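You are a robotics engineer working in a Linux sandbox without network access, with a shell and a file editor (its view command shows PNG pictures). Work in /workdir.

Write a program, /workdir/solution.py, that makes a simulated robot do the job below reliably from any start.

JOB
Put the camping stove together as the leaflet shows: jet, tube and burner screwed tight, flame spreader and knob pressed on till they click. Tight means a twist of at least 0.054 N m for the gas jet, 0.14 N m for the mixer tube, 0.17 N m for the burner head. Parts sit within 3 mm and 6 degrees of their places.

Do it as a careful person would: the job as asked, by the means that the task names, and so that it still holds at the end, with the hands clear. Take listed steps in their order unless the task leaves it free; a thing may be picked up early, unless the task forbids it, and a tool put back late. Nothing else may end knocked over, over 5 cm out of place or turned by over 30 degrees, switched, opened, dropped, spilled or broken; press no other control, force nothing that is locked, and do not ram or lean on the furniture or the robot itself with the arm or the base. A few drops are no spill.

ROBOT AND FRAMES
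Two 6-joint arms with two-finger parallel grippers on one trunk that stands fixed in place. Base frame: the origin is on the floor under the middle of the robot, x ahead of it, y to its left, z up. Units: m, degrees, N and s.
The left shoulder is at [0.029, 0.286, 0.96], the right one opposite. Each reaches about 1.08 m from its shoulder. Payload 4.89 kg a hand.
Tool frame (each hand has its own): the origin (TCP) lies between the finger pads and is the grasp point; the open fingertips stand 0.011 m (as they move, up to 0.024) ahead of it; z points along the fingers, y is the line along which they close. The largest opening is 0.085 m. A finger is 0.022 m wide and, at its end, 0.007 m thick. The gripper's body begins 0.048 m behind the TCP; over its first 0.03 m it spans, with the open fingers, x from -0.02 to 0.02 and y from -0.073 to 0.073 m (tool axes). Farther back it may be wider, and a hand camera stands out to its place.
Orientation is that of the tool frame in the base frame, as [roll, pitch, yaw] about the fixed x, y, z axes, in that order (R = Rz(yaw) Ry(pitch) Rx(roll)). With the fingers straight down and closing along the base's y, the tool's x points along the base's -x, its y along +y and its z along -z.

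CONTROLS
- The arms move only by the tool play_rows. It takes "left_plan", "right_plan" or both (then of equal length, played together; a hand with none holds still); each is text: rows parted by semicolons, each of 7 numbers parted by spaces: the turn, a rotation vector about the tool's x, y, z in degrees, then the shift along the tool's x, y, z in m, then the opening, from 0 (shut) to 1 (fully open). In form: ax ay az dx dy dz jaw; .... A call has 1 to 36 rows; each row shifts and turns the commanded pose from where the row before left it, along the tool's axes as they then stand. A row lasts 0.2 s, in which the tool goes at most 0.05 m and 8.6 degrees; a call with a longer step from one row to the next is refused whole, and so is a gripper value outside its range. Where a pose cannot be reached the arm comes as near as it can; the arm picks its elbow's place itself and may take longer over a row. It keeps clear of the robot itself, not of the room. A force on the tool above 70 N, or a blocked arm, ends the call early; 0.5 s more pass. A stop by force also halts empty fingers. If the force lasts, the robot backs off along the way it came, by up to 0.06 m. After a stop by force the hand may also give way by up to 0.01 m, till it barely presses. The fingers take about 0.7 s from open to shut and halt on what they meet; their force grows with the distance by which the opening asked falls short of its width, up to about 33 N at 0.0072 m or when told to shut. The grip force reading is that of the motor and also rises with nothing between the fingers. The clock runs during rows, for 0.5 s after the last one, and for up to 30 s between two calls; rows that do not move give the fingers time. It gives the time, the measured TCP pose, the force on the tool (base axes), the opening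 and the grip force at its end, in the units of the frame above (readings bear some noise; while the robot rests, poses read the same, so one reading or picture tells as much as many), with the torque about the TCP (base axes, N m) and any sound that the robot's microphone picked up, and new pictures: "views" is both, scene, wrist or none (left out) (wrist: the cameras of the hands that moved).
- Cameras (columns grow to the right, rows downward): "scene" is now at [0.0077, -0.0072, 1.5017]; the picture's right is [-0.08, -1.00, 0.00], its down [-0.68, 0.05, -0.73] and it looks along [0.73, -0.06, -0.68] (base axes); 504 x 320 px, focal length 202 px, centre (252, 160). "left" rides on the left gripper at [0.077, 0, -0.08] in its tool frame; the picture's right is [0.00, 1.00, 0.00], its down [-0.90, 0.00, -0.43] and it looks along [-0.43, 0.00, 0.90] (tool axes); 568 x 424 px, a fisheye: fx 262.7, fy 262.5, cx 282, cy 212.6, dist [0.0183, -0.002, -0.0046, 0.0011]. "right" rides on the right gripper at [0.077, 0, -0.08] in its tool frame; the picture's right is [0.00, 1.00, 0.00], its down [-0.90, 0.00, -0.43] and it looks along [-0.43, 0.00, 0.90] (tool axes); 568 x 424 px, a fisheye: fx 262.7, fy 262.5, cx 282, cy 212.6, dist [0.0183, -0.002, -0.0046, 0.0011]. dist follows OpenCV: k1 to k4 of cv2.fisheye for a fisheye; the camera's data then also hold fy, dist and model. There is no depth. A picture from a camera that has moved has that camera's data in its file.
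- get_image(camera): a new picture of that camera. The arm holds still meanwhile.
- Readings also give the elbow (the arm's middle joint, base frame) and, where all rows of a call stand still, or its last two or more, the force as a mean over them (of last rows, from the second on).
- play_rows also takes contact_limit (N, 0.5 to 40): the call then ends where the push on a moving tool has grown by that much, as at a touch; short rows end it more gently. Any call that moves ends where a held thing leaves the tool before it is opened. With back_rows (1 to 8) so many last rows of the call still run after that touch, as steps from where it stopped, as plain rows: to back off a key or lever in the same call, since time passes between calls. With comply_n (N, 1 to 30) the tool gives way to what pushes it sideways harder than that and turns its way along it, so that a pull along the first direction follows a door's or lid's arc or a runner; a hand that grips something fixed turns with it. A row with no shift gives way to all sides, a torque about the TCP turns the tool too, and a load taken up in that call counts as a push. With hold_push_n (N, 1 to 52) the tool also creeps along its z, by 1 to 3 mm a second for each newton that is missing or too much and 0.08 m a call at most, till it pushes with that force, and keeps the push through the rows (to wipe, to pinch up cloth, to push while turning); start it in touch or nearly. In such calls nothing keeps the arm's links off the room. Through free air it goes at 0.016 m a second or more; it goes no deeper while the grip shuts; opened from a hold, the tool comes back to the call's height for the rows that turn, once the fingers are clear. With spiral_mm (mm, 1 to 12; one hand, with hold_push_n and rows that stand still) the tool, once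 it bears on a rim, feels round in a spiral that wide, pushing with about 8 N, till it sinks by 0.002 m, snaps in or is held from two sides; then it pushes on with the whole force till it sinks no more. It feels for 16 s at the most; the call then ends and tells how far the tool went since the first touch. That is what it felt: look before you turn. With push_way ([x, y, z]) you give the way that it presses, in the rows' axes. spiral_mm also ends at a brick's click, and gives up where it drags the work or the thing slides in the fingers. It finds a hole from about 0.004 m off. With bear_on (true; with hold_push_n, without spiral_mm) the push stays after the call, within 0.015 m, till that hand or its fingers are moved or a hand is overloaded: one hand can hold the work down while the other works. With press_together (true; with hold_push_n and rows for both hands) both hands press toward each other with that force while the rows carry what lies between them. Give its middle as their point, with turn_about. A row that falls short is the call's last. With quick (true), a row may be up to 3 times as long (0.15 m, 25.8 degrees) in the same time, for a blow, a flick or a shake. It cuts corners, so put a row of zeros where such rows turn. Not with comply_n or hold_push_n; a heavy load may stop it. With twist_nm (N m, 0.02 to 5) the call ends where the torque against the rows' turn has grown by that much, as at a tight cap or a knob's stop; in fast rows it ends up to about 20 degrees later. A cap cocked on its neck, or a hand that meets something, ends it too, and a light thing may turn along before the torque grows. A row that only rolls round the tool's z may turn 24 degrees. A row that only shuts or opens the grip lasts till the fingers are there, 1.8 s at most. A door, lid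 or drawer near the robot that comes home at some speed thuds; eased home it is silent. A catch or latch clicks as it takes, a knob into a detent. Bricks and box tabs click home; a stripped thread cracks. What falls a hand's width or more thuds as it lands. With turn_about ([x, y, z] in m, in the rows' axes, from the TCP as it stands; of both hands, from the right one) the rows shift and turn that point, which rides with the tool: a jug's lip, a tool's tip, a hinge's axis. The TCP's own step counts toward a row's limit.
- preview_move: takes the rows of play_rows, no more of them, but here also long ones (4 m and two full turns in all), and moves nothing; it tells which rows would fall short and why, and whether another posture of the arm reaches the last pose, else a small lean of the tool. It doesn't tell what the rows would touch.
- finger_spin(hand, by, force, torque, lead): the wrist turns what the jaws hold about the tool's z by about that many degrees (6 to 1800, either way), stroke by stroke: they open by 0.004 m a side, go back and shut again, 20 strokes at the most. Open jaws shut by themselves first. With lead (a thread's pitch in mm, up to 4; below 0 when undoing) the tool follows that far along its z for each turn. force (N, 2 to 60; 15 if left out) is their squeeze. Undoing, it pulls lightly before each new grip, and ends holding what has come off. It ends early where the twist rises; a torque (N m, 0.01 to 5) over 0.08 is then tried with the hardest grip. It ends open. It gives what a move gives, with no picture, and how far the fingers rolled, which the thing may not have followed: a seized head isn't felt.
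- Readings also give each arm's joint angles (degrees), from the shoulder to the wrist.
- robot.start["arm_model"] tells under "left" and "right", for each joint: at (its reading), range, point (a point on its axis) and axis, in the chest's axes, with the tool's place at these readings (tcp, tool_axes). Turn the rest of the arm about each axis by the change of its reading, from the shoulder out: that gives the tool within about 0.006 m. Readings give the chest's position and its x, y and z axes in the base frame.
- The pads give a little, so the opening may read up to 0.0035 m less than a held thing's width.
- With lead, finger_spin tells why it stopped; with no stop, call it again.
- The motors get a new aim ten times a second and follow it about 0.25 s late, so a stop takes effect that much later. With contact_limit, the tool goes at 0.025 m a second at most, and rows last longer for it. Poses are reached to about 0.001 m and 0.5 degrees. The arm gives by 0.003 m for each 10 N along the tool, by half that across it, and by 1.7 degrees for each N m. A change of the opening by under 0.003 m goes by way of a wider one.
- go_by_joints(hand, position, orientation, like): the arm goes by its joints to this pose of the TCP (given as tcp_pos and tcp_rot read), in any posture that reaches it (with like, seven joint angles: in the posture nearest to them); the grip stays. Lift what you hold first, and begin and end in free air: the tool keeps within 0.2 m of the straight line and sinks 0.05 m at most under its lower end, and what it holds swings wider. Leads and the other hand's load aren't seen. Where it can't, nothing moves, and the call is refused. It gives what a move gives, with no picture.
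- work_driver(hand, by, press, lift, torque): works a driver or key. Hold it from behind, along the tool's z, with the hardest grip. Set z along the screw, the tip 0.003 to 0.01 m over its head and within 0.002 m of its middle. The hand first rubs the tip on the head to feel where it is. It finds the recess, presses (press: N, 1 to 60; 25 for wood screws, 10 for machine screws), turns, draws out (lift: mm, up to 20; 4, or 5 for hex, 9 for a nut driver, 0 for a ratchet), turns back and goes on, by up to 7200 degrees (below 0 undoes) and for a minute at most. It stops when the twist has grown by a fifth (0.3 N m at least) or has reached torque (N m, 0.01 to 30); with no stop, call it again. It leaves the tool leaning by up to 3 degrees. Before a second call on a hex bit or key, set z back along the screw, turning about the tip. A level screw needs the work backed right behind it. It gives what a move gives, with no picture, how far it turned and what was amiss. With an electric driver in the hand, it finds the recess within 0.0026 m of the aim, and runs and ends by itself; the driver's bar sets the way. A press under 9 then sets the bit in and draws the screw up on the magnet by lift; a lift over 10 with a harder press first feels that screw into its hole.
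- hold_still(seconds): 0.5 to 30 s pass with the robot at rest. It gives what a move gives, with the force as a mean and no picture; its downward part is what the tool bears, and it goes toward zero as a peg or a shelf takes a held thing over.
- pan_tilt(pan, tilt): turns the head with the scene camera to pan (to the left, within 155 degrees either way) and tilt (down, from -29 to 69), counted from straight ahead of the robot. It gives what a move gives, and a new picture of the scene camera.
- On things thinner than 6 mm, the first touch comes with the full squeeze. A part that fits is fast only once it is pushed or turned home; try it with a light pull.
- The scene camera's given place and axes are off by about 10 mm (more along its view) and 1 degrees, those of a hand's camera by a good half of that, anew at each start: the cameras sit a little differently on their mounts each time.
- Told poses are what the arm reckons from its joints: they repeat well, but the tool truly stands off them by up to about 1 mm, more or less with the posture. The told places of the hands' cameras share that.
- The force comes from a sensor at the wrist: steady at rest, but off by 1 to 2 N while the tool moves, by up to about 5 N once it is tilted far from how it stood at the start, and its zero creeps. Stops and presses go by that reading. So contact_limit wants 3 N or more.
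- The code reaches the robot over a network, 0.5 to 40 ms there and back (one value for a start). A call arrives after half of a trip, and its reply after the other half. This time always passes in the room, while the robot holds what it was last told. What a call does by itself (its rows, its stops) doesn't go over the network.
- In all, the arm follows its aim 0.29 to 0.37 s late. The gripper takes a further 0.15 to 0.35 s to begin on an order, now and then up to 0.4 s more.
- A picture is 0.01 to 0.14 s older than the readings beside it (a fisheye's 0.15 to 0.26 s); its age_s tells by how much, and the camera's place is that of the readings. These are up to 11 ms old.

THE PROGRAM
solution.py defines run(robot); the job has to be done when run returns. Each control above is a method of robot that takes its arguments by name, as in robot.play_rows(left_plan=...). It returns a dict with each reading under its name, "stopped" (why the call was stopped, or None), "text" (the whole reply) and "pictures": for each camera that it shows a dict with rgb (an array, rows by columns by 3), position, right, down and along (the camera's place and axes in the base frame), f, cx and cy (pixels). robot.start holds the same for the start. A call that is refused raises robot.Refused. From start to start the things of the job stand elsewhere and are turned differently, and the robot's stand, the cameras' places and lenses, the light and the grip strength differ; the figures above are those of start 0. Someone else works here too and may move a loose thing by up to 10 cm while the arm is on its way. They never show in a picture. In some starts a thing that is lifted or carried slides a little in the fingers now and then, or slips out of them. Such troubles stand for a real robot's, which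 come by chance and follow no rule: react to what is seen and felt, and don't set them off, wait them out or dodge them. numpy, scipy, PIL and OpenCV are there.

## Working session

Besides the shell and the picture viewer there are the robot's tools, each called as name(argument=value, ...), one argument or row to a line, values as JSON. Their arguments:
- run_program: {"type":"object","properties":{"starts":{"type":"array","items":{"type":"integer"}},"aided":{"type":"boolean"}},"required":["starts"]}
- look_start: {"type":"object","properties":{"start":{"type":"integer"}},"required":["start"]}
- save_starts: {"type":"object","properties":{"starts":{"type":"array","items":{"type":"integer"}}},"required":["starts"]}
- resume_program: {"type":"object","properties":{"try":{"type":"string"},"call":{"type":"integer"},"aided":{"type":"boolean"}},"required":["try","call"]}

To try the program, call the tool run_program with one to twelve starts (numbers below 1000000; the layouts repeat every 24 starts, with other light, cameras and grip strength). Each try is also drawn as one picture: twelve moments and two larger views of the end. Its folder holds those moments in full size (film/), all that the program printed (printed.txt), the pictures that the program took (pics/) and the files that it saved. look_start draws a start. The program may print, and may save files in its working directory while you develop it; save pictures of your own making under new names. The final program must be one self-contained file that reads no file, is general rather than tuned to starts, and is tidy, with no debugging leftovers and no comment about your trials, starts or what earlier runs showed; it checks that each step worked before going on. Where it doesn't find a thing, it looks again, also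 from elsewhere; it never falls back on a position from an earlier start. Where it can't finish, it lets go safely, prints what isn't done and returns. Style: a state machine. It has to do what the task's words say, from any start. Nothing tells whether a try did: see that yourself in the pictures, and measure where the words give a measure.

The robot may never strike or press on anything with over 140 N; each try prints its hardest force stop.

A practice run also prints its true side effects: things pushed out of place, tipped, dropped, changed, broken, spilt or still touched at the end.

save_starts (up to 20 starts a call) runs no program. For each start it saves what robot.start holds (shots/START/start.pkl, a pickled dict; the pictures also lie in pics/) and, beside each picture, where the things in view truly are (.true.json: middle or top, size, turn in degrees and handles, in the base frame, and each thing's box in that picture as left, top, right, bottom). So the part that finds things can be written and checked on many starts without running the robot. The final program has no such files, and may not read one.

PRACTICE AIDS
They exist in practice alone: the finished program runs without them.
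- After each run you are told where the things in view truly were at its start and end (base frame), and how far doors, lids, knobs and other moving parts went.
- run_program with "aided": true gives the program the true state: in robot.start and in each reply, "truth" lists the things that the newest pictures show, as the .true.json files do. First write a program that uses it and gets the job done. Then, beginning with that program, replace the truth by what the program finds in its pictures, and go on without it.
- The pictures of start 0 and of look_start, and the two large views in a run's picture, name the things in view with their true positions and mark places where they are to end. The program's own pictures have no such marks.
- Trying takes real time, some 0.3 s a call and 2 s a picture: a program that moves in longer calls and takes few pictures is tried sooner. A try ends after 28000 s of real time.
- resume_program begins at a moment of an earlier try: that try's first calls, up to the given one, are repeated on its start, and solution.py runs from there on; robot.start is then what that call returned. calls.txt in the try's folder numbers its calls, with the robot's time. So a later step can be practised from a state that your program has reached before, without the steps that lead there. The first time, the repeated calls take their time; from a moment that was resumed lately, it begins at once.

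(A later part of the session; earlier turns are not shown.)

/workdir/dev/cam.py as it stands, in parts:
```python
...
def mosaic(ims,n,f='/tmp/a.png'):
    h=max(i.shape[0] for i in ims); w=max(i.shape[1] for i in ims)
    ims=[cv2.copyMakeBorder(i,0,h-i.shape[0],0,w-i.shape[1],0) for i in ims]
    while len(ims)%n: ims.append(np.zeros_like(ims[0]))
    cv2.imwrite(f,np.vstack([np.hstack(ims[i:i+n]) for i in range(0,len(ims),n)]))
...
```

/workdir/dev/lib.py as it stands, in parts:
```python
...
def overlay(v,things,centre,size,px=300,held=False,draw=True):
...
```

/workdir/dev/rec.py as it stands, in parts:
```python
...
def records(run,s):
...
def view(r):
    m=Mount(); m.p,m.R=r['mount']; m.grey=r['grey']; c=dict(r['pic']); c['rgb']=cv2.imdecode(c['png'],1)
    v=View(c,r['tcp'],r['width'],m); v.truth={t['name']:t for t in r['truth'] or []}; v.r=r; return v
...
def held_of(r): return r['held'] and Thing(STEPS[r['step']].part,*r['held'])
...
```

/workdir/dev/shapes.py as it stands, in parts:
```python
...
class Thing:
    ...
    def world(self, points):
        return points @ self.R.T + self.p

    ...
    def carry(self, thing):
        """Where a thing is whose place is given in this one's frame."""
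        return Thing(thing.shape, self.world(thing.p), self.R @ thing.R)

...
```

```bash
cd /workdir; grep -n -E '^@|TROUBLE' runs/026_start50/log.txt | sed -n '60,140p' | cut -c1-120; ls runs/026_start50 | head; cat dev/lib.py
```

```text
793:TROUBLE insert the pot support does not go in
795:@recover #725 pot support right
1016:TROUBLE recover the pot support does not go in
1017:@recover #924 pot support right
1098:@survey #997 pot support right
1126:@choose #1034 pot support right
1128:@inspect #1034 pot support right
1135:@pick #1041 pot support right
1142:@insert #1047 pot support right
1166:@choose #1068 pot support right
1168:@inspect #1068 pot support right
1175:@pick #1075 pot support right
1183:@insert #1082 pot support right
1211:@check #1107 pot support right
1218:@choose #1114 pot support right
1220:@inspect #1114 pot support right
1227:@pick #1121 pot support right
1236:@insert #1129 pot support right
1262:@check #1152 pot support right
1269:@choose #1159 pot support right
1271:@inspect #1159 pot support right
1278:@pick #1166 pot support right
1289:@set_down #1176 pot support right
1301:@choose #1186 pot support right
1303:@inspect #1186 pot support right
1310:@pick #1193 pot support right
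1321:@set_down #1203 pot support right
1323:TROUBLE set_down right arm: stopped in row 33 (right hand): the held thing left the tool; the commanded pose is now
1324:@recover #1204 pot support right
1329:@survey #1208 pot support right
1357:@choose #1245 pot support right
1359:@inspect #1245 pot support right
1366:@pick #1252 pot support right
1374:@set_down #1259 pot support right
1386:@choose #1269 pot support right
1389:@inspect #1270 pot support left
1396:@pick #1277 pot support left
1406:@insert #1286 pot support left
1435:@check #1311 pot support left
1442:@choose #1318  left
1443:@finish #1318  left
calls.txt
film
film.png
log.txt
pics
printed.txt
solution.py
views.pkl
import pickle,glob,sys,time
for _f in 'head shapes kit view see motion'.split()+[f for f in ('plan','job') if glob.glob(f'/workdir/dev/{f}.py')]:
    exec(compile(open(f'/workdir/dev/{_f}.py').read(),_f+'.py','exec'))
import cam
from cam import mosaic
np.set_printoptions(precision=2,suppress=True,linewidth=220)
def load(s,cal=None,only=None):
    d=cam.data(s); mounts={h:Mount() for h in('left','right')}
    if cal:
        for h,(p,R) in pickle.load(open(f'/workdir/dev/ref/{cal}{s}.pkl','rb'))['mounts'].items(): mounts[h].p,mounts[h].R=p,R; mounts[h].grey=pickle.load(open(f'/workdir/dev/ref/a{s}.pkl','rb'))['grey'][h]
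    V=[]
    for c in d['shots']:
        if only and c['tag'] not in only: continue
        v=View(c,c['tcp'][0],round(c['width'],3),mounts[c['hand']]); v.tag=c['tag']; v.truth={t['name']:t for t in c['truth']}; v.name=c['hand']; V.append(v)
    return V,mounts,d['truth']
def overlay(v,things,centre,size,px=300,held=False,draw=True):
    centre=v.hand.world(centre) if held else np.array(centre)
    d=unit(centre-v.eye); ex=unit(np.cross(d,v.hand.R[:,0]*-1)); ey=np.cross(d,ex); D=np.linalg.norm(centre-v.eye)
    g=(np.arange(px)+.5)/px*size-size/2
    P=centre+g[None,:,None]*ex+g[:,None,None]*ey
    m=(cv2.remap(v.rgb,v.project(P).astype(np.float32),None,cv2.INTER_CUBIC)/v.mount.grey.mean())[:,:,::-1]
    m=np.ascontiguousarray(np.clip(np.maximum(m,0)**.75*140,0,255).astype(np.uint8))
    for t in things if draw else []:
        W=t.world(t.shape.edges(t.local(v.mount.p if held else v.eye),size/px*5)[0])
        if held: W=v.hand.world(W)
        q=W-v.eye; q=q*(D/(q@d))[:,None]
        for x,y in np.c_[q@ex,q@ey]/size*px+px/2: cv2.circle(m,(int(x),int(y)),0,(255,0,255),-1); m[int(y):int(y)+2,int(x):int(x)+1]=(255,0,255) if 0<x<px and 0<y<px else m[int(y):int(y)+2,int(x):int(x)+1]
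    return m
class Dims:
    """accumulates edge residuals per model element"""
    def __init__(s): s.g={}
    def add(s,v,t,held=False,reach=2):
        eye=t.local(v.mount.p if held else v.eye); gap=1.5*np.linalg.norm(eye)/262; L=[]
        if isinstance(t.shape,Wire):
            P,Tn=t.shape.points,t.shape.tangents; cut=np.where((np.linalg.norm(np.diff(P,axis=0),axis=1)>1.3*np.median(np.linalg.norm(np.diff(P,axis=0),axis=1)))|(np.abs(np.diff(Tn,axis=0)).sum(1)>.01))[0]+1
            for p,tn in zip(np.split(P,cut),np.split(Tn,cut)):
                B=np.array([e for e in np.eye(3) if abs(e@tn[0])<.8][:2]); L.append((('line',tuple((p.mean(0)*1000).round(1)),'d'+''.join('xyz'[np.argmax(b)] for b in B)),p,tn,np.broadcast_to(B,(len(p),2,3))))
        else:
            for k,so in enumerate(t.shape.solids):
                for p,tn in so.edges((eye/MM-so.at)@so.turn,gap/MM):
                    if isinstance(so,Spun):
                        rad=unit(p*[1,1,0]); B=np.stack([rad,0*rad+UP],1); r=np.hypot(p[:,0],p[:,1])
                        if np.ptp(p[:,2])<1e-6 and np.ptp(r)<1e-6 and len(p)>=8: key=(k,'circ',round(r[0],2),round(p[0,2],2))
                        else: key=(k,'sil',round(r.mean(),2),round(p[:,2].mean(),2))
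                    else:
                        n1=unit(np.cross(tn[0],UP)) if abs(tn[0,2])<.5 else np.array([1.,0,0]); n2=UP if abs(tn[0,2])<.5 else np.array([0,1.,0])
                        n1=n1*np.sign(n1[np.argmax(np.abs(n1))]); B=np.broadcast_to([n1,n2],(len(p),2,3)); key=(k,'line',tuple(p.mean(0).round(1).tolist()),'d'+'xyz'[np.argmax(np.abs(n1))]+'xyz'[np.argmax(n2)])
                    L.append((key,(p@so.turn.T+so.at)*MM,tn@so.turn.T,B@so.turn.T))
        keys=[l[0] for l in L]; ids=np.concatenate([[i]*len(l[1]) for i,l in enumerate(L)]); P,Tn,B=[np.concatenate([l[j] for l in L]) for j in(1,2,3)]
        if not isinstance(t.shape,Wire):
            ok=~t.shape.hides(P,eye)&(np.abs(np.sum(unit(eye-P)*Tn,1))<.95); P,Tn,B,ids=P[ok],Tn[ok],B[ok],ids[ok]
        R=v.hand.R@t.R if held else t.R; W=v.hand.world(t.world(P)) if held else t.world(P)
        off,cl,sl=v.find_edges(W,Tn@R.T,reach,v.frame if held else v.free,t.shape is MAT); seen=sample(v.frame if held else v.free,v.project(W))>.99
        J=np.einsum('nkj,nj->nk',B,sl@R)*MM
        for i in np.unique(ids[seen]): m=(ids==i)&seen; s.g.setdefault(keys[i],[]).append(np.c_[J[m],off[m],cl[m]])
    def show(s,least=100,merge=lambda k:k):
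        G={}
        for k,a in s.g.items(): G.setdefault(merge(k),[]).extend(a)
        for k in sorted(G,key=str):
            a=np.vstack(G[k]); x=np.zeros(2)
            if len(a)<least: continue
            for _ in range(15):
                w=a[:,3]/(1+((a[:,2]-a[:,:2]@x)/.6)**2)**2; H=a[:,:2].T*w@a[:,:2]; x=np.linalg.solve(H+np.eye(2)*w.sum()*.004,a[:,:2].T@(w*a[:,2]))
            print(str(k).replace('np.float64',''),'n',len(a),'d',x,'q',round(w.mean(),2))
def cal(s,name): return pickle.load(open(f'/workdir/dev/ref/{name}{s}.pkl','rb'))
```

```bash
cd /workdir; sed -n '555,640p' runs/026_start50/log.txt | cut -c1-200
```

```text
  stove [ 878.14 -103.04  750.98] yaw -2.1 share 0.32 ([0.872, -0.103, 0.77], -92.0)
  seated True [[0.8, -0.1, 0.783], 0, [0.774, 0.792]]
@choose #519 pot support right
  plan rough right c1.6 tilt 8/8 roll -2/-166 open 15/15 held [-12.94   0.    97.72] to 0
@inspect #519 pot support right
  #520 R 1097.5 n15  p=0.9201,-0.3142,0.8878 r=-179.8,-0.1,58.5 F=0.5,1.8,-1.0 Tz=0.0 w=0.0853  
  #521 R 1099.0 n4  p=0.9201,-0.3142,0.8879 r=-179.8,-0.1,58.5 F=0.6,2.0,-1.0 Tz=0.0 w=0.0853  
  #523 R 1101.5 n9  p=0.9203,-0.3141,0.8882 r=-180.0,-0.1,178.2 F=0.6,2.1,-0.5 Tz=0.0 w=0.0853  
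  #525 R 1104.0 n9  p=0.9203,-0.3141,0.8881 r=179.9,-0.1,-61.9 F=0.7,2.0,0.0 Tz=0.0 w=0.0853  
  refit True [ 920.33 -311.78  804.57] tilt 3 score 0.36 sh 0.36 ([0.932, -0.312, 0.805], 3)
  plan right c1.9 tilt 8/8 roll -1/-166 open 15/15 held [-15.94   0.    99.72] to 0
@pick #526 pot support right
  #527 R 1109.7 n21  p=0.919,-0.3081,0.885 r=-177.4,-8.2,-179.9 F=0.4,1.8,-0.7 Tz=0.05 w=0.0152  
  still True 0.31 shown 0.99
  #529 R 1111.0 n3  p=0.9191,-0.3081,0.8778 r=-177.4,-8.1,-179.9 F=0.4,1.5,-0.3 Tz=0.04 w=0.0152  
  #530 R 1112.3 n3  p=0.9182,-0.308,0.879 r=-177.4,-8.1,-179.9 F=0.9,1.7,-0.3 Tz=0.03 w=0.0152  
  #531 R 1114.4 n7 cont=7 p=0.9186,-0.3093,0.8508 r=-177.4,-8.1,-179.9 F=-0.1,1.3,-0.6 Tz=0.04 w=0.0152  
  #532 R 1115.9 n1  p=0.9186,-0.3095,0.8508 r=-177.3,-8.1,-180.0 F=0.2,0.7,0.0 Tz=0.01 w=0.0028  
  #533 R 1117.6 n5  p=0.9184,-0.3078,0.8855 r=-177.4,-8.2,-179.9 F=0.2,1.4,-1.0 Tz=0.01 w=0.0028  
@insert #533 pot support right
  #534 R 1123.0 n23  p=0.9378,-0.1054,0.8984 r=-174.6,6.4,-141.9 F=1.0,2.1,-0.9 Tz=-0.03 w=0.0028  
  #536 R 1128.5 n23  p=0.9381,-0.1057,0.8988 r=-180.0,-8.1,-2.3 F=0.8,2.6,-1.0 Tz=-0.03 w=0.0028  
  stove [ 878.22 -103.64  751.32] yaw -2.1 share 0.34 ([0.872, -0.103, 0.77], -92.0)
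  #538 R 1131.1 n3  p=0.9373,-0.1104,0.8989 r=-180.0,-8.1,-2.3 F=0.7,2.9,-1.1 Tz=-0.04 w=0.0028  
  #539 R 1132.4 n3  p=0.9384,-0.1107,0.8996 r=-180.0,-8.1,-2.3 F=0.6,3.1,-1.1 Tz=-0.07 w=0.0028  
  #540 R 1133.7 n3  p=0.9375,-0.1106,0.8995 r=-180.0,-8.1,-2.3 F=0.9,3.1,-0.9 Tz=-0.05 w=0.0028  
  #541 R 1135.3 n10 cont=5 p=0.9377,-0.1109,0.8879 r=-180.0,-8.1,-2.3 F=0.8,2.2,-0.1 Tz=-0.02 w=0.0028 stopped in row 5 (right hand): TOUCH 
  LOWER pot support offset [-0.19 -5.    0.  ] miss [-0.13 -5.22 25.29] push [-0.1 -0.9  0.8] aimed 0.0
  #542 R 1136.2 n1  p=0.9374,-0.111,0.8987 r=-180.0,-8.1,-2.3 F=0.9,2.7,-1.2 Tz=-0.06 w=0.0028  
  #543 R 1137.6 n4  p=0.9375,-0.1012,0.8997 r=-180.0,-8.1,-1.8 F=0.6,2.5,-1.1 Tz=-0.04 w=0.0028  
  #544 R 1138.9 n3  p=0.9377,-0.1,0.8995 r=-180.0,-8.1,-1.8 F=0.7,2.5,-1.1 Tz=-0.03 w=0.0028  
  #545 R 1140.2 n3  p=0.9384,-0.1005,0.8992 r=-180.0,-8.1,-1.8 F=0.7,2.2,-1.1 Tz=-0.03 w=0.0028  
  #546 R 1141.5 n3  p=0.9384,-0.1005,0.8993 r=-180.0,-8.1,-1.8 F=0.7,2.3,-1.3 Tz=-0.03 w=0.0028  
  #547 R 1143.1 n10 cont=5 p=0.9377,-0.1009,0.8876 r=180.0,-8.4,-1.8 F=0.0,2.6,0.5 Tz=-0.03 w=0.0028 stopped in row 5 (right hand): TOUCH 
  LOWER pot support offset [0.2 5.  0. ] miss [ 0.4   4.75 24.99] push [-0.7  0.3  1.8] aimed 0.0
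  #548 R 1144.2 n2  p=0.9378,-0.1008,0.8994 r=180.0,-8.4,-1.8 F=0.7,2.3,-1.3 Tz=-0.05 w=0.0028  
  #549 R 1145.7 n4  p=0.9379,-0.1055,0.8907 r=180.0,-8.0,-2.1 F=0.5,2.9,-1.0 Tz=-0.03 w=0.0028  
  #550 R 1147.0 n8 cont=5 p=0.938,-0.1056,0.8873 r=180.0,-8.1,-2.1 F=0.3,3.1,0.1 Tz=-0.03 w=0.0028 stopped in row 4 (right hand): TOUCH 
  #551 R 1148.2 n7 cont=8 p=0.9378,-0.1055,0.8873 r=180.0,-8.1,-2.1 F=1.0,2.4,0.7 Tz=-0.03 w=0.0028 stopped in row 3 (right hand): TOUCH 
  LOWER pot support offset [0. 0. 0.] miss [-0.03  0.18 24.69] push [ 0.5 -0.5  1.7] aimed 17.8
  #552 R 1149.0 n1  p=0.9379,-0.1056,0.8898 r=180.0,-8.0,-2.1 F=0.7,2.1,-0.5 Tz=-0.03 w=0.0028  
  #553 R 1150.3 n3  p=0.9389,-0.106,0.8908 r=180.0,-8.0,-2.1 F=0.4,2.4,-1.3 Tz=-0.04 w=0.0028  
  #554 R 1151.6 n3  p=0.9389,-0.106,0.8908 r=180.0,-8.0,-2.1 F=0.5,2.3,-1.2 Tz=-0.04 w=0.0028  
  #555 R 1152.9 n3  p=0.9389,-0.106,0.8908 r=180.0,-8.0,-2.1 F=0.8,2.6,-1.2 Tz=-0.03 w=0.0028  
  #556 R 1154.2 n3  p=0.9392,-0.1048,0.8905 r=180.0,-8.0,-2.1 F=0.9,2.1,-1.2 Tz=-0.03 w=0.0028  
  #557 R 1155.3 n7 cont=5 p=0.9392,-0.1047,0.887 r=180.0,-8.1,-2.1 F=0.8,2.2,0.8 Tz=-0.02 w=0.0028 stopped in row 3 (right hand): TOUCH 
  #558 R 1156.5 n7 cont=8 p=0.9391,-0.1047,0.887 r=180.0,-8.1,-2.1 F=0.4,2.5,0.3 Tz=-0.04 w=0.0028 stopped in row 3 (right hand): TOUCH 
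  LOWER pot support offset [0.9 0.  0. ] miss [ 1.27  0.98 24.39] push [-0.5  0.4  1.5] aimed 17.8
  #559 R 1157.4 n1  p=0.9389,-0.1048,0.8911 r=180.0,-8.0,-2.1 F=0.0,2.6,-0.8 Tz=-0.05 w=0.0028  
  #560 R 1158.7 n3  p=0.9369,-0.1055,0.8911 r=180.0,-8.0,-2.1 F=0.1,2.7,-1.1 Tz=-0.05 w=0.0028  
  #561 R 1160.0 n8 cont=5 p=0.9366,-0.1056,0.8873 r=180.0,-8.1,-2.1 F=0.6,2.3,0.3 Tz=-0.02 w=0.0028 stopped in row 4 (right hand): TOUCH 
  #562 R 1161.2 n7 cont=8 p=0.9365,-0.1056,0.8873 r=180.0,-8.1,-2.1 F=0.6,3.2,0.5 Tz=-0.05 w=0.0028 stopped in row 3 (right hand): TOUCH 
  LOWER pot support offset [-0.9  0.   0. ] miss [-1.33  0.08 24.69] push [0.5 0.5 1.6] aimed 17.8
  #563 R 1162.1 n1  p=0.9373,-0.106,0.8899 r=180.0,-8.0,-2.1 F=0.2,2.3,-1.2 Tz=-0.03 w=0.0028  
  #564 R 1163.3 n3  p=0.9385,-0.1049,0.8906 r=180.0,-8.0,-2.1 F=0.6,2.3,-1.3 Tz=-0.04 w=0.0028  
  #565 R 1164.6 n3  p=0.9376,-0.1048,0.8906 r=180.0,-8.0,-2.1 F=0.7,2.4,-0.9 Tz=-0.04 w=0.0028  
  #566 R 1165.9 n3  p=0.9376,-0.1048,0.8906 r=180.0,-8.0,-2.1 F=1.0,2.6,-1.1 Tz=-0.05 w=0.0028  
  #567 R 1167.2 n3  p=0.9387,-0.1049,0.8914 r=180.0,-8.0,-2.1 F=0.6,2.5,-1.0 Tz=-0.04 w=0.0028  
  #568 R 1168.4 n8 cont=5 p=0.9385,-0.1051,0.8872 r=180.0,-8.0,-2.1 F=0.5,2.6,0.1 Tz=-0.02 w=0.0028 stopped in row 3 (right hand): TOUCH 
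  #569 R 1169.6 n7 cont=8 p=0.9385,-0.1051,0.8872 r=180.0,-8.1,-2.1 F=0.3,2.4,0.9 Tz=-0.02 w=0.0028 stopped in row 3 (right hand): TOUCH 
  LOWER pot support offset [0.  0.9 0. ] miss [ 0.67  0.58 24.59] push [-0.3 -0.1  1.9] aimed 17.8
  #570 R 1170.5 n1  p=0.9385,-0.105,0.89 r=180.0,-8.0,-2.1 F=1.2,2.5,-1.1 Tz=-0.05 w=0.0028  
  #571 R 1171.8 n3  p=0.9383,-0.1068,0.8901 r=180.0,-8.0,-2.1 F=0.3,2.3,-1.1 Tz=-0.03 w=0.0028  
  #572 R 1173.0 n3  p=0.9374,-0.1065,0.8913 r=180.0,-8.0,-2.1 F=0.4,2.6,-1.4 Tz=-0.05 w=0.0028  
  #573 R 1174.3 n3  p=0.9382,-0.1067,0.8911 r=180.0,-8.0,-2.1 F=0.5,2.8,-1.0 Tz=-0.04 w=0.0028  
  #574 R 1175.5 n8 cont=5 p=0.9384,-0.1066,0.8873 r=180.0,-8.1,-2.1 F=0.5,2.3,0.2 Tz=-0.03 w=0.0028 stopped in row 3 (right hand): TOUCH 
  #575 R 1176.8 n7 cont=8 p=0.9383,-0.1066,0.8873 r=180.0,-8.1,-2.1 F=1.0,2.2,0.4 Tz=-0.02 w=0.0028 stopped in row 4 (right hand): TOUCH 
  LOWER pot support offset [-0.  -0.9  0. ] miss [ 0.47 -0.92 24.69] push [ 0.5 -0.6  1.4] aimed 17.8
  #576 R 1177.6 n1  p=0.9381,-0.1068,0.8899 r=180.0,-8.0,-2.1 F=0.6,2.4,-1.1 Tz=-0.05 w=0.0028  
  #577 R 1183.1 n23  p=0.9371,-0.1053,0.8994 r=-174.6,6.0,-141.5 F=0.6,2.5,-1.1 Tz=-0.04 w=0.0028  
  #579 R 1188.6 n23  p=0.9374,-0.1057,0.8994 r=179.7,-8.1,-2.0 F=0.9,2.6,-1.3 Tz=-0.04 w=0.0028  
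  stove [ 877.44 -103.27  751.15] yaw -2.3 share 0.35 ([0.872, -0.103, 0.77], -92.0)
  #581 R 1191.2 n3  p=0.936,-0.1102,0.8986 r=179.7,-8.1,-2.0 F=0.7,2.6,-1.1 Tz=-0.03 w=0.0028  
  #582 R 1192.5 n3  p=0.9372,-0.1105,0.8993 r=179.7,-8.1,-2.0 F=0.6,2.8,-0.6 Tz=-0.05 w=0.0028  
  #583 R 1193.8 n3  p=0.9375,-0.1095,0.9 r=179.7,-8.1,-2.0 F=0.3,2.7,-0.8 Tz=-0.05 w=0.0028  
  #584 R 1195.1 n3  p=0.9363,-0.1103,0.9002 r=179.7,-8.1,-2.0 F=0.8,2.5,-1.2 Tz=-0.04 w=0.0028  
  #585 R 1196.7 n10 cont=5 p=0.9364,-0.1103,0.8881 r=179.7,-8.1,-2.0 F=0.2,2.2,0.6 Tz=-0.02 w=0.0028 stopped in row 5 (right hand): TOUCH 
  LOWER pot support offset [-0.18 -5.    0.  ] miss [-0.65 -5.27 25.67] push [-0.6 -0.3  1.8] aimed 0.0
  #586 R 1197.6 n1  p=0.9361,-0.1104,0.8993 r=179.7,-8.1,-2.0 F=0.3,2.4,-0.6 Tz=-0.04 w=0.0028  
  #587 R 1199.1 n4  p=0.9368,-0.1009,0.8998 r=-179.8,-8.2,-2.5 F=0.7,2.6,-1.0 Tz=-0.04 w=0.0028  
  #588 R 1200.6 n10 cont=5 p=0.9369,-0.1001,0.8882 r=-179.8,-8.2,-2.5 F=0.4,2.6,0.4 Tz=-0.03 w=0.0028 stopped in row 5 (right hand): TOUCH 
  LOWER pot support offset [ 0.18  5.   -0.03] miss [ 0.06  5.8  25.76] push [-0.3  0.   1.4] aimed 0.0
  #589 R 1201.5 n1  p=0.9366,-0.1003,0.8992 r=-179.8,-8.2,-2.5 F=0.5,2.6,-1.3 Tz=-0.05 w=0.0028  
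  #590 R 1203.0 n4  p=0.9392,-0.1057,0.8908 r=-179.8,-8.2,-2.5 F=0.6,2.4,-0.6 Tz=-0.02 w=0.0028  
  #591 R 1204.3 n3  p=0.9378,-0.1057,0.8908 r=-179.8,-8.2,-2.5 F=0.7,2.1,-0.8 Tz=-0.03 w=0.0028  
  #592 R 1205.6 n3  p=0.9389,-0.1061,0.8916 r=-179.8,-8.2,-2.5 F=0.3,2.7,-0.3 Tz=-0.03 w=0.0028  
```

```bash
cd /workdir/dev; export OMP_NUM_THREADS=1 OPENBLAS_NUM_THREADS=1; cat > g1.py <<'E'
from rec import *
R=records(26,50)
for r in R:
    if r['step']==9 and r['n']<1010:
        sup=[(t['centre'],t['tilt'],t['yaw']) for t in r['truth'] or [] if t['name']=='pot support']
        h=held_of(r)
        v=view(r)
        m=h and v.hand.carry(h).world(np.array([.012,0,.054]))
        best=h and min(sup,key=lambda s:np.linalg.norm(s[0]-m)) if sup else None
        print(r['n'],r['state'],None if h is None else m*1000,best)
E
python g1.py
```

```text
522 inspect None None
524 inspect None None
526 inspect None None
528 pick None None
535 insert [959.94 -93.6  857.17] ([0.96, -0.094, 0.852], 12, -141.0)
537 insert [ 924.51 -105.34  852.51] ([0.927, -0.105, 0.848], 4, -2.0)
578 insert [958.98 -93.47 858.04] ([0.958, -0.095, 0.851], 9, -141.0)
580 insert [ 923.76 -105.67  853.12] ([0.928, -0.106, 0.847], 7, -2.0)
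621 insert [959.04 -93.69 858.47] ([0.958, -0.096, 0.852], 9, -141.0)
623 insert [ 923.79 -105.69  853.68] ([0.927, -0.106, 0.848], 7, -2.0)
668 insert [959.47 -93.59 859.17] ([0.958, -0.095, 0.853], 9, -141.0)
670 insert [ 924.19 -104.89  853.82] ([0.928, -0.105, 0.848], 7, -2.0)
709 insert [959.45 -93.02 857.64] ([0.958, -0.095, 0.851], 9, -142.0)
711 insert [ 924.21 -104.51  853.49] ([0.928, -0.105, 0.848], 7, -2.0)
730 recover [ 898.46 -324.49  846.99] ([0.904, -0.319, 0.839], 9, 40.0)
732 recover [ 933.47 -311.52  841.02] ([0.923, -0.312, 0.836], 9, 180.0)
773 recover [ 896.56 -325.03  846.55] ([0.903, -0.319, 0.839], 7, 40.0)
775 recover [ 932.46 -311.85  841.18] ([0.922, -0.312, 0.836], 10, 180.0)
812 recover [ 897.16 -323.99  847.16] ([0.904, -0.318, 0.839], 7, 40.0)
814 recover [ 931.88 -311.34  841.21] ([0.921, -0.311, 0.836], 11, 180.0)
861 recover [ 897.74 -324.5   847.7 ] ([0.905, -0.318, 0.839], 6, 40.0)
863 recover [ 932.93 -311.54  841.55] ([0.922, -0.312, 0.836], 11, 180.0)
905 recover [ 897.19 -324.05  846.68] ([0.904, -0.318, 0.839], 6, 41.0)
907 recover [ 932.06 -311.15  841.12] ([0.921, -0.312, 0.836], 11, 180.0)
928 recover [ 897.46 -324.47  847.41] ([0.904, -0.318, 0.839], 6, 40.0)
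930 recover [ 932.75 -311.63  841.49] ([0.921, -0.312, 0.836], 11, 180.0)
973 recover [ 897.48 -324.21  846.07] ([0.901, -0.321, 0.839], 8, 41.0)
975 recover [ 932.38 -311.43  840.97] ([0.926, -0.312, 0.836], 9, 180.0)
1001 survey None None
1003 survey None None
1005 survey None None
1008 survey None None
```

```bash
cd /workdir; cat dev/view.py; sed -n '1,200p' dev/head.py
```

```text
# ---------------------------------------------------------------- pictures

CAMERA_PLACE = np.array([0.077, 0.0, -0.08])
CAMERA_AXES = np.array([[0, 1, 0], [-0.9026, 0, -0.4305], [-0.4305, 0, 0.9026]]).T
FIXED = 1e-5


def sample(image, uv):
    flat = uv.reshape(len(uv), -1, 2).astype(np.float32)
    values = cv2.remap(image, flat, None, cv2.INTER_LINEAR, borderMode=cv2.BORDER_CONSTANT)
    return values.reshape(uv.shape[:-1] + image.shape[2:])


def warmth(tone):
    return np.log(tone[..., 0] / tone[..., 2])


def grain(tone, pixels=1):
    """The edges in an image whose cells are so many pixels wide, as vectors at twice the angle of their run."""
    du, dv = np.gradient(np.log(tone + 0.25), pixels, axis=(0, 1))
    strength = np.sum(du ** 2 + dv ** 2, axis=-1, keepdims=True) ** 0.5
    run = np.dstack([np.sum(dv ** 2 - du ** 2, axis=-1), -2 * np.sum(du * dv, axis=-1)])
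    return run / (strength * (strength + 0.15) + 1e-6)


class Mount(Thing):
    """A camera's place in its tool frame, and the colour in which it sees the board."""

    def __init__(self):
        super().__init__(None, CAMERA_PLACE, CAMERA_AXES)
        self.grey = np.full(3, 120, np.float32)


class View:
    """A picture of a hand's camera."""

    def __init__(self, picture, tcp, width, mount):
        told = np.array([picture['right'], picture['down'], picture['along']]).T
        self.hand = pose(tcp, Rotation.from_matrix(told @ CAMERA_AXES.T).as_matrix())
        self.mount, self.width = mount, width
        self.focal = np.array([picture['f'], picture['fy']])
        self.centre = np.array([picture['cx'], picture['cy']]) - 0.5
        self.bend = np.append(picture['dist'][::-1], 1)
        self.rgb = cv2.GaussianBlur(np.asarray(picture['rgb'], np.float32), (0, 0), 0.6)
        self.unmask()

    def unmask(self):
        """Marks as free all that the lens shows beside the gripper."""
        circle = np.zeros(self.rgb.shape[:2], np.uint8)
        cv2.circle(circle, np.int32(self.centre), int(1.05 * self.focal[0]), 1, -1)
        self.frame = self.free = np.pad(circle[3:-3], ((3, 3), (0, 0)))
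        for shape in gripper_pieces(round(self.width / MM)):
            self.mask(self.hand.carry(Thing(shape)))

    def mask(self, thing):
        outline = cv2.convexHull(np.int32(self.project(thing.skin(4 * MM))))
        self.free = cv2.polylines(cv2.fillConvexPoly(self.free.copy(), outline, 0), [outline], True, 0, 5)

    @property
    def eye(self):
        return self.hand.world(self.mount.p)

    def project(self, points):
        q = (points - self.eye) @ (self.hand.R @ self.mount.R)
        off = np.hypot(q[..., 0], q[..., 1]) + 1e-12
        angle = np.minimum(np.arctan2(off, q[..., 2]), 1.5)
        return self.centre + self.focal * q[..., :2] * (angle * np.polyval(self.bend, angle ** 2) / off)[..., None]

    def tone(self, uv):
        """Colours relative to the grey of the board."""
        return (sample(self.rgb, uv) + 3) / self.mount.grey

    def shows(self, points, held=False):
        return sample(self.frame if held else self.free, self.project(points)) > 0

    def trace(self, points, tangents):
        """For model edges: their pixels, how these shift with them (per metre), and their run in the picture."""
        uv = self.project(points)
        slope = np.stack([self.project(points + 1e-5 * e) - uv for e in np.eye(3)], axis=-1) / 1e-5
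        return uv, slope, unit(np.einsum('nij,nj->ni', slope, tangents))

    def find_edges(self, points, tangents, reach, wood=False):
        """For model edges: how far across them (pixels) the picture has one, how clearly, and pixels per metre."""
        uv, slope, run = self.trace(points, tangents)
        across = run[:, ::-1] * (1, -1)
        steps = np.arange(-reach - 1, reach + 1.01, 0.5)
        strip = uv[:, None, None] + steps[:, None, None] * across[:, None, None]
        strip = strip + np.array([[-1], [0], [1]]) * run[:, None, None]
        line = self.tone(strip).mean(axis=2)
        if wood:
            rise = np.maximum(warmth(line[:, :-2]) - warmth(line[:, 2:]), 0)
        else:
            rise = np.linalg.norm(line[:, 2:] - line[:, :-2], axis=-1) / (line[:, 1:-1].mean(axis=-1) + 0.3)
        before, here, after = rise[:, :-2], rise[:, 1:-1], rise[:, 2:]
        clear = here ** 2 / (here ** 2 + 0.06 ** 2) * (here >= before) * (here > after)
        best = np.argmax(np.sqrt(here) * clear * np.exp(-(steps[2:-2] / reach) ** 2), axis=1)
        before, here, after, clear = (a[np.arange(len(uv)), best] for a in (before, here, after, clear))
        offset = steps[2:-2][best] + 0.25 * np.clip((after - before) / (2 * here - before - after + 1e-9), -1, 1)
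        return offset, clear, np.einsum('ni,nij->nj', across, slope)


def adjust(leeway, sights, reaches):
    """Moves things and camera mounts till the model's edges lie on those of the pictures; gives the share that do.

    `leeway` tells for each thing or mount that may move how far it may be off (3 shifts, 3 turns).
    `sights` are (view, thing, held) triples: a held thing's place is in the tool frame.
    """
    slots = {thing: slice(6 * k, 6 * k + 6) for k, thing in enumerate(leeway)}
    stiffness = np.concatenate([1 / np.square(v) for v in leeway.values()])
    moved, models = np.zeros(len(stiffness)), []
    for view, thing, held in sights:
        eye = thing.local(view.mount.p if held else view.eye)
        models.append(thing.shape.edges(eye, 1.5 * np.linalg.norm(eye) / view.focal[0]))
    for reach in reaches:
        blocks = []
        for (view, thing, held), (points, tangents) in zip(sights, models):
            frame = view.hand if held else Thing(None)
            arms, points = points @ thing.R.T, frame.world(thing.world(points))
            offset, clear, slope = view.find_edges(points, tangents @ (frame.R @ thing.R).T, reach, thing.shape is MAT)
            rows = np.zeros((len(points), len(moved)))
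            if thing in slots:
                rows[:, slots[thing]] = np.hstack([slope @ frame.R, np.cross(arms, slope @ frame.R)])
            if view.mount in slots:
                turning = np.cross(points - view.eye, slope)
                rows[:, slots[view.mount]] = -np.hstack([slope @ view.hand.R, turning @ view.hand.R])
            shown = view.shows(points, held)
            blocks.append((rows[shown], offset[shown], clear[shown]))
        rows, offset, clear = map(np.concatenate, zip(*blocks))
        step = np.zeros(len(moved))
        for _ in range(4):
            weight = clear / (1 + ((offset - rows @ step) / (0.15 * reach + 0.25)) ** 2) ** 2
            pull = rows.T @ (weight * offset) - stiffness * moved
            step = np.linalg.solve(rows.T * weight @ rows + np.diag(stiffness), pull)
        moved += step
        for thing, slot in slots.items():
            after = thing.moved(step[slot][:3], np.degrees(step[slot][3:]))
            thing.p, thing.R = after.p, after.R
    return weight.sum() / (len(weight) + 20)


def fitted(thing, views, leeway, reaches, held=False):
    """A thing moved to where the views show it, and the share of its edges that they bear out."""
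    thing = thing.moved()
    return thing, adjust({thing: leeway}, [(view, thing, held) for view in views], reaches)


def slid(thing, views, reach, turn):
    """A thing shifted over level ground, and turned there, to where most of its edges lie on those of the pictures."""
    moves = np.mgrid[-reach:reach:21j, -reach:reach:21j, -turn:turn:19j].reshape(3, -1)
    total = np.zeros(moves.shape[1])
    for view in views:
        points, tangents = thing.shape.edges(thing.local(view.eye), 3 * MM)
        uv, slope, run = view.trace(thing.world(points), tangents @ thing.R.T)
        slope[..., 2] = np.einsum('nij,nj->ni', slope, np.cross(np.radians(UP), points @ thing.R.T))
        edges = cv2.GaussianBlur(grain((view.rgb + 3) / view.mount.grey) * view.free[..., None], (0, 0), 0.8)
        found = sample(edges, uv[:, None] + np.swapaxes(slope @ moves, 1, 2))
        twice = (run @ (1j, 1)) ** 2
        total += twice.real @ found[..., 0] + twice.imag @ found[..., 1]
    x, y, degrees = moves[:, total.argmax()]
    return thing.moved((x, y, 0), degrees * UP)
"""Puts the camping stove together: finds each part with the hands' cameras, fits it by touch and checks it."""
from copy import copy
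from dataclasses import dataclass, replace
from functools import cache
from itertools import product

import cv2
import numpy as np
from scipy.spatial.transform import Rotation

MM = 0.001
UP = np.array([0.0, 0.0, 1.0])


class Trouble(Exception):
    """A step went otherwise than planned."""


def unit(v):
    return v / np.maximum(np.linalg.norm(v, axis=-1, keepdims=True), 1e-12)


def dot(a, b):
    return np.sum(a * b, axis=-1)


def ramp(value, low, high):
    return np.clip((value - low) / (high - low), 0, 1)


def best_of(scored):
    return max(scored, key=lambda entry: entry[0], default=(-np.inf, None))


def heading(degrees):
    angle = np.radians(degrees)
    return np.stack([np.cos(angle), np.sin(angle), 0 * angle], axis=-1)


def bearing(v):
    return np.degrees(np.arctan2(v[..., 1], v[..., 0]))


def angle_between(a, b):
    return np.degrees(np.arccos(np.clip(dot(a, b), -1, 1)))


def spin(degrees, about='z'):
    return Rotation.from_rotvec(np.multiply.outer(degrees, np.eye(3)['xyz'.index(about)]), degrees=True).as_matrix()


def turn_of(R):
    return Rotation.from_matrix(R).as_rotvec(degrees=True)


def axes_along(z):
    """Axes whose z points this way."""
    x = unit(np.cross(z, (0.6, 0.64, 0.48)))
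    return np.column_stack([x, np.cross(z, x), z])


def disc(radius):
    return cv2.getStructuringElement(cv2.MORPH_ELLIPSE, (2 * radius + 1,) * 2)
```

```bash
cd /workdir; grep -n "class Thing" -A60 dev/shapes.py; grep -n "class Shape" -A70 dev/shapes.py; for r in 021 024 025 026; do for d in runs/${r}_start*; do echo -n "$d: "; grep 'LOWER pot support offset \[[^]]*5\.' $d/log.txt | sed 's/.*miss \[\([^]]*\)\].*/\1/' | awk '{printf "%s ", $3}' | cut -c1-150; echo; done; done
```

```text
151:class Thing:
152-    """A shape at a place. Without a shape it is just a pose."""
153-
154-    def __init__(self, shape, p=(0, 0, 0), R=np.eye(3)):
155-        self.shape, self.p, self.R = shape, np.array(p, float), R
156-
157-    def __getitem__(self, index):
158-        """One or some of many poses."""
159-        return Thing(self.shape, self.p[index], self.R[index])
160-
161-    @property
162-    def axis(self):
163-        return self.R[..., 2]
164-
165-    @property
166-    def middle(self):
167-        return self.world(self.shape.middle)
168-
169-    def world(self, points):
170-        return points @ self.R.T + self.p
171-
172-    def local(self, points):
173-        return (points - self.p) @ self.R
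174-
175-    def carry(self, thing):
176-        """Where a thing is whose place is given in this one's frame."""
177-        return Thing(thing.shape, self.world(thing.p), self.R @ thing.R)
178-
179-    def see(self, thing):
180-        """A thing's place in this one's frame."""
181-        return Thing(thing.shape, self.local(thing.p), self.R.T @ thing.R)
182-
183-    def moved(self, shift=0, turn=(0, 0, 0), about=None):
184-        """A copy, turned (degrees) about a point or its own origin, and shifted."""
185-        about, R = self.p if about is None else about, Rotation.from_rotvec(turn, degrees=True).as_matrix()
186-        return Thing(self.shape, about + R @ (self.p - about) + shift, R @ self.R)
187-
188-    def skin(self, gap):
189-        return self.world(self.shape.skin(gap))
190-
191-
192-def pose(p, R):
193-    return Thing(None, p, R)
110:class Shape:
111-    """Solids joined into one body; `covers` take up room but lend no edges. It answers in metres."""
112-
113-    RAY = np.concatenate([[0], np.arange(0.5, 12, 1), np.arange(12, 70, 1.7)])
114-    material = None
115-
116-    def __init__(self, *solids, covers=()):
117-        self.solids, self.bulk = solids, (*solids, *covers)
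118-
119-    def holds(self, p):
120-        return np.any([s.holds((p / MM - s.at) @ s.turn) for s in self.bulk], axis=0)
121-
122-    def hides(self, p, eye):
123-        return self.holds(p[:, None] + unit(eye - p)[:, None] * self.RAY[:, None] * MM).any(axis=1)
124-
125-    def edges(self, eye, gap):
126-        """Points and directions of the edges that show from `eye`."""
127-        lines = [((p @ s.turn.T + s.at) * MM, t @ s.turn.T)
128-                 for s in self.solids for p, t in s.edges((eye / MM - s.at) @ s.turn, gap / MM)]
129-        points, tangents = map(np.vstack, zip(*lines))
130-        shown = ~self.hides(points, eye) & (np.abs(dot(unit(eye - points), tangents)) < 0.95)
131-        return points[shown], tangents[shown]
132-
133-    @cache
134-    def skin(self, gap):
135-        """Points all over the surface."""
136-        return np.vstack([(s.skin(gap / MM) @ s.turn.T + s.at) * MM for s in self.bulk])
137-
138-
139-class Wire:
140-    """Straight edges (mm) that always show."""
141-
142-    def __init__(self, lines, gap):
143-        pieces = [(along(np.array(a, float), b, gap) * MM, unit(np.subtract(b, a))) for a, b in lines]
144-        self.points = np.vstack([p for p, _ in pieces])
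145-        self.tangents = np.vstack([np.tile(t, (len(p), 1)) for p, t in pieces])
146-
147-    def edges(self, eye, gap):
148-        return self.points, self.tangents
149-
150-
151-class Thing:
152-    """A shape at a place. Without a shape it is just a pose."""
153-
154-    def __init__(self, shape, p=(0, 0, 0), R=np.eye(3)):
155-        self.shape, self.p, self.R = shape, np.array(p, float), R
156-
157-    def __getitem__(self, index):
158-        """One or some of many poses."""
159-        return Thing(self.shape, self.p[index], self.R[index])
160-
161-    @property
162-    def axis(self):
163-        return self.R[..., 2]
164-
165-    @property
166-    def middle(self):
167-        return self.world(self.shape.middle)
168-
169-    def world(self, points):
170-        return points @ self.R.T + self.p
171-
172-    def local(self, points):
173-        return (points - self.p) @ self.R
174-
175-    def carry(self, thing):
176-        """Where a thing is whose place is given in this one's frame."""
177-        return Thing(thing.shape, self.world(thing.p), self.R @ thing.R)
178-
179-    def see(self, thing):
180-        """A thing's place in this one's frame."""
runs/021_start26: 
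runs/021_start28: 
runs/021_start3: 
runs/021_start32: 
runs/021_start46: 
runs/021_start7: 
runs/024_start29: 
runs/024_start30: 
runs/024_start33: 
runs/024_start34: 
runs/024_start36: 
runs/024_start37: 
runs/025_start38: 
runs/025_start39: 20.81 20.7 

runs/025_start41: 17.84 17.84 20.45 20.65 

runs/025_start42: 18.37 18.17 19.79 19.7 

runs/025_start44: 20.25 20.55 

runs/025_start45: 
runs/026_start47: 20.59 20.61 

runs/026_start50: 25.29 24.99 25.67 25.76 25.34 25.64 25.4 25.6 25.47 25.67 20.19 

runs/026_start52: 17.86 17.86 20.24 

runs/026_start56: 20.41 20.3 

runs/026_start61: 
runs/026_start70: 21.02 21.12 
```

```bash
cd /workdir/dev; export OMP_NUM_THREADS=1 OPENBLAS_NUM_THREADS=1; cat > g2.py <<'E'
from rec import *
ims=[]
for run,s in (26,50),(26,47),(26,56):
  R=records(run,s); k=0
  for r in R:
    if r['step'] and r['step']>=9 and r['held'] and r['state']=='insert' and (r['n']<560 or r['n']>1000 or s!=50):
        v=view(r); h=held_of(r); k+=1
        if k>4: break
        ims.append(overlay(v,[h],h.world(np.array([0,0,.03])),.09,px=330,held=True,draw=k%2))
mosaic(ims,4)
E
python g2.py
```

```text
(no output)
```

View /tmp/a.png

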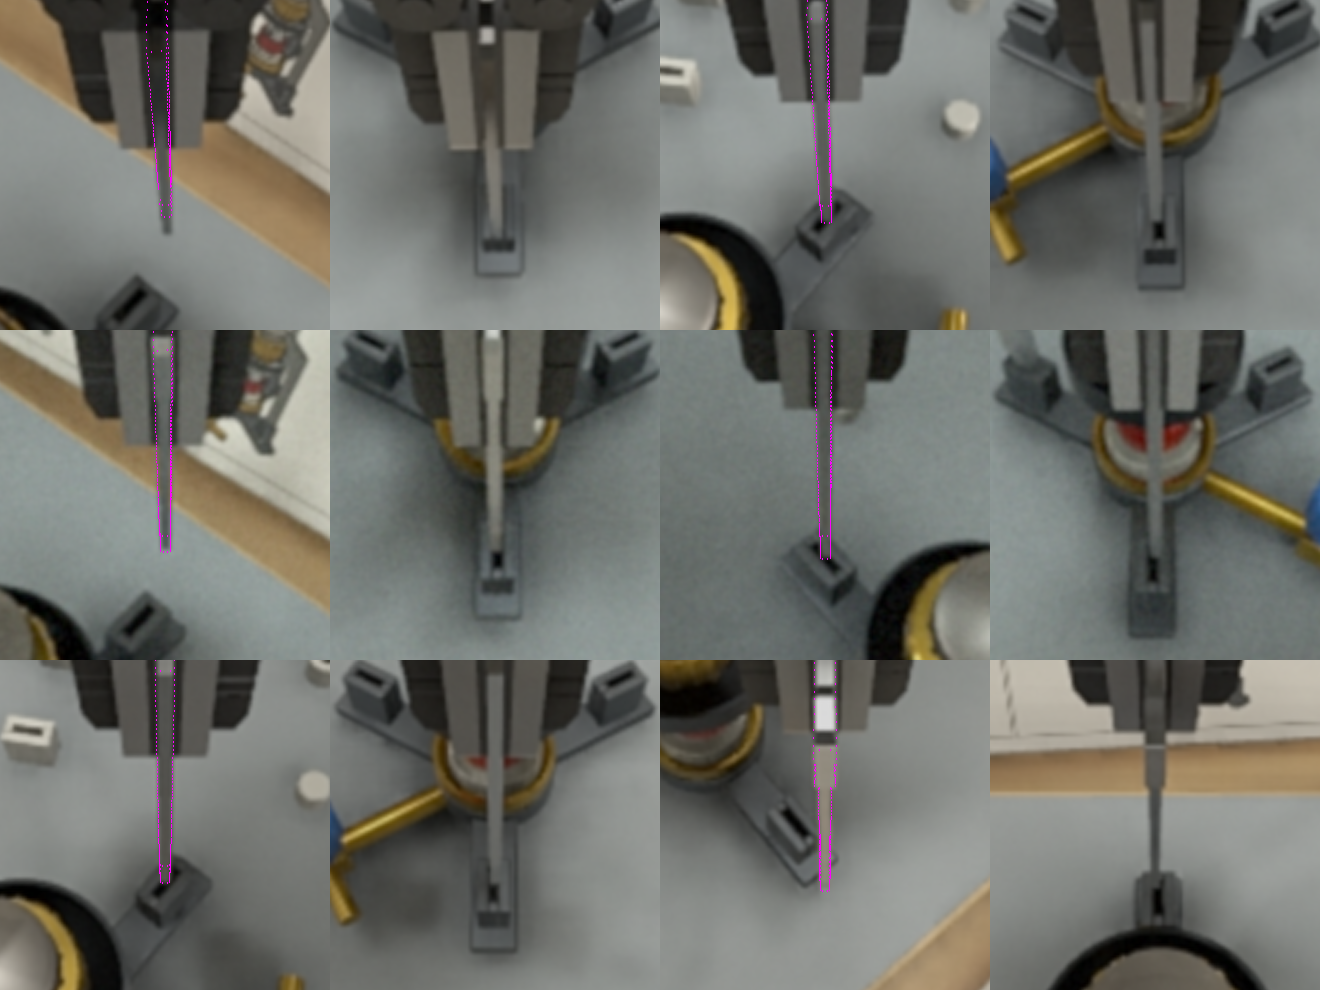

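```bash
cd /workdir/dev; cat e10.py; cat build.sh ed.py; cat sum.py
```

```text
def run(robot):
    """drops two supports, then does the supports' steps only"""
    global STEPS
    j=Job(Spy(robot)); j.begin(); j.survey(); b=j.bench
    rng=np.random.default_rng(int(abs(robot.start['left_tcp_pos'][0]*1e5+robot.start['right_tcp_pos'][1]*1e6)))
    b.fixtures+=[t for t in b.loose.values() if t.shape.round]; b.loose={k:t for k,t in b.loose.items() if not t.shape.round}
    STEPS=STEPS[-3:]; keep=Job.step; Job.step=property(lambda s:s.now); before=dict(b.loose)
    for k,step in enumerate(STEPS[:2]):
        j.now=step; NOW['state']='drop'; thing=b.loose[step]; t=b.terrain(step); j.move=None
        spots=b.board.world(lifted(np.c_[rng.uniform(-.1,.1,400),rng.uniform(-.22,.22,400)],0)); spots=spots[spots[:,0]<.9]
        ringo=np.vstack([r*heading(np.arange(0,360,10)) for r in (.01,.02,.03,.04,.05,.06)])
        busy=(t.ample[t.cells(spots[:,None]+ringo)]>b.board.p[2]+.006).mean(1)
        for spot in spots[np.argsort(busy+rng.uniform(0,.1,len(busy)))]:
            spot[2]=t.ample[t.cells(spot)]
            j.move=plan_move(thing,[Thing(SUPPORT,spot,spin(rng.uniform(0,360))@spin(rng.uniform(-6,6),'x'))],j.arms,t,j.arm)
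            if j.move: break
        j.take_turn(j.move.arm); j.moves=99
        try:
            j.pick(); j.go(hover(j.move.put.at)); j.arm.move(j.move.put.at); j.held=None; j.arm.grip(.05); j.arm.move(hover(j.arm.aim,1.5))
        except j.troubles as e: log('TROUBLE',e); j.held=None; j.arm.grip(.05)
        b.loose[step]=j.move.put.thing
    Job.step=keep; j.moves=0; j.touched=False; j.begin=j.survey; j.run(); log('END')
cd /workdir/dev; cat head.py shapes.py kit.py view.py see.py motion.py plan.py job.py $1 > ../solution.py; python -m py_compile ../solution.py && wc -l ../solution.py
def sub(f,*pairs):
    s=open(f).read()
    for a,b in zip(pairs[::2],pairs[1::2]):
        assert s.count(a)==1,(f,a,s.count(a))
        s=s.replace(a,b)
    open(f,'w').write(s)
def between(f,a,b,new):
    s=open(f).read(); i=s.index(a); j=s.index(b,i) if b else len(s)
    open(f,'w').write(s[:i]+new+s[j:])
import sys,glob,re
# one line per run with notable events; usage: sum.py RUN [starts]
for d in sorted(glob.glob(f'/workdir/runs/{int(sys.argv[1]):03d}_start*')):
    if sys.argv[2:] and d.split('start')[1] not in sys.argv[2:]: continue
    out=[]; part=''; low=0; n=''
    for l in open(d+'/log.txt'):
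        l=l.rstrip()
        if l.startswith('@'):
            w=l.split(); n=w[1]; p=w[-2] if len(w)>3 else ''
            if low>1: out.append(f'{part}:{low}pecks')
            low=0; part=p
            if w[0] in('@set_down','@press'): out.append(f'{w[0]}{n}:{p}')
        elif 'LOWER' in l: low+=1
        elif l.startswith('TROUBLE'): out.append(f'\n    {n} {l[8:110]}')
        elif l.startswith(('END','REFUSED','Traceback')) or 'Error' in l: out.append(l[:200])
        elif l.startswith('  plan') and 'rough' not in l and (m:=re.search(r' c([0-9.]+) tilt (\S+)',l)) and float(m[1])>3: out.append(f'{part}:c{m[1]},t{m[2]}')
        elif 'SLID' in l: out.append(f'{part}:{n}{l[1:]}')
        elif 'still False' in l: out.append(f'{part}:{n}{l[7:18]}')
        elif 'thud' in l or 'crack' in l: out.append(f'{part}:{l.split()[0]}'+('THUD' if 'thud' in l else 'CRACK'))
        elif l.startswith('  cpu') and int(l.split()[1])>45: out.append(part+l[1:])
    print(d.split('/')[-1],' '.join(out))
```

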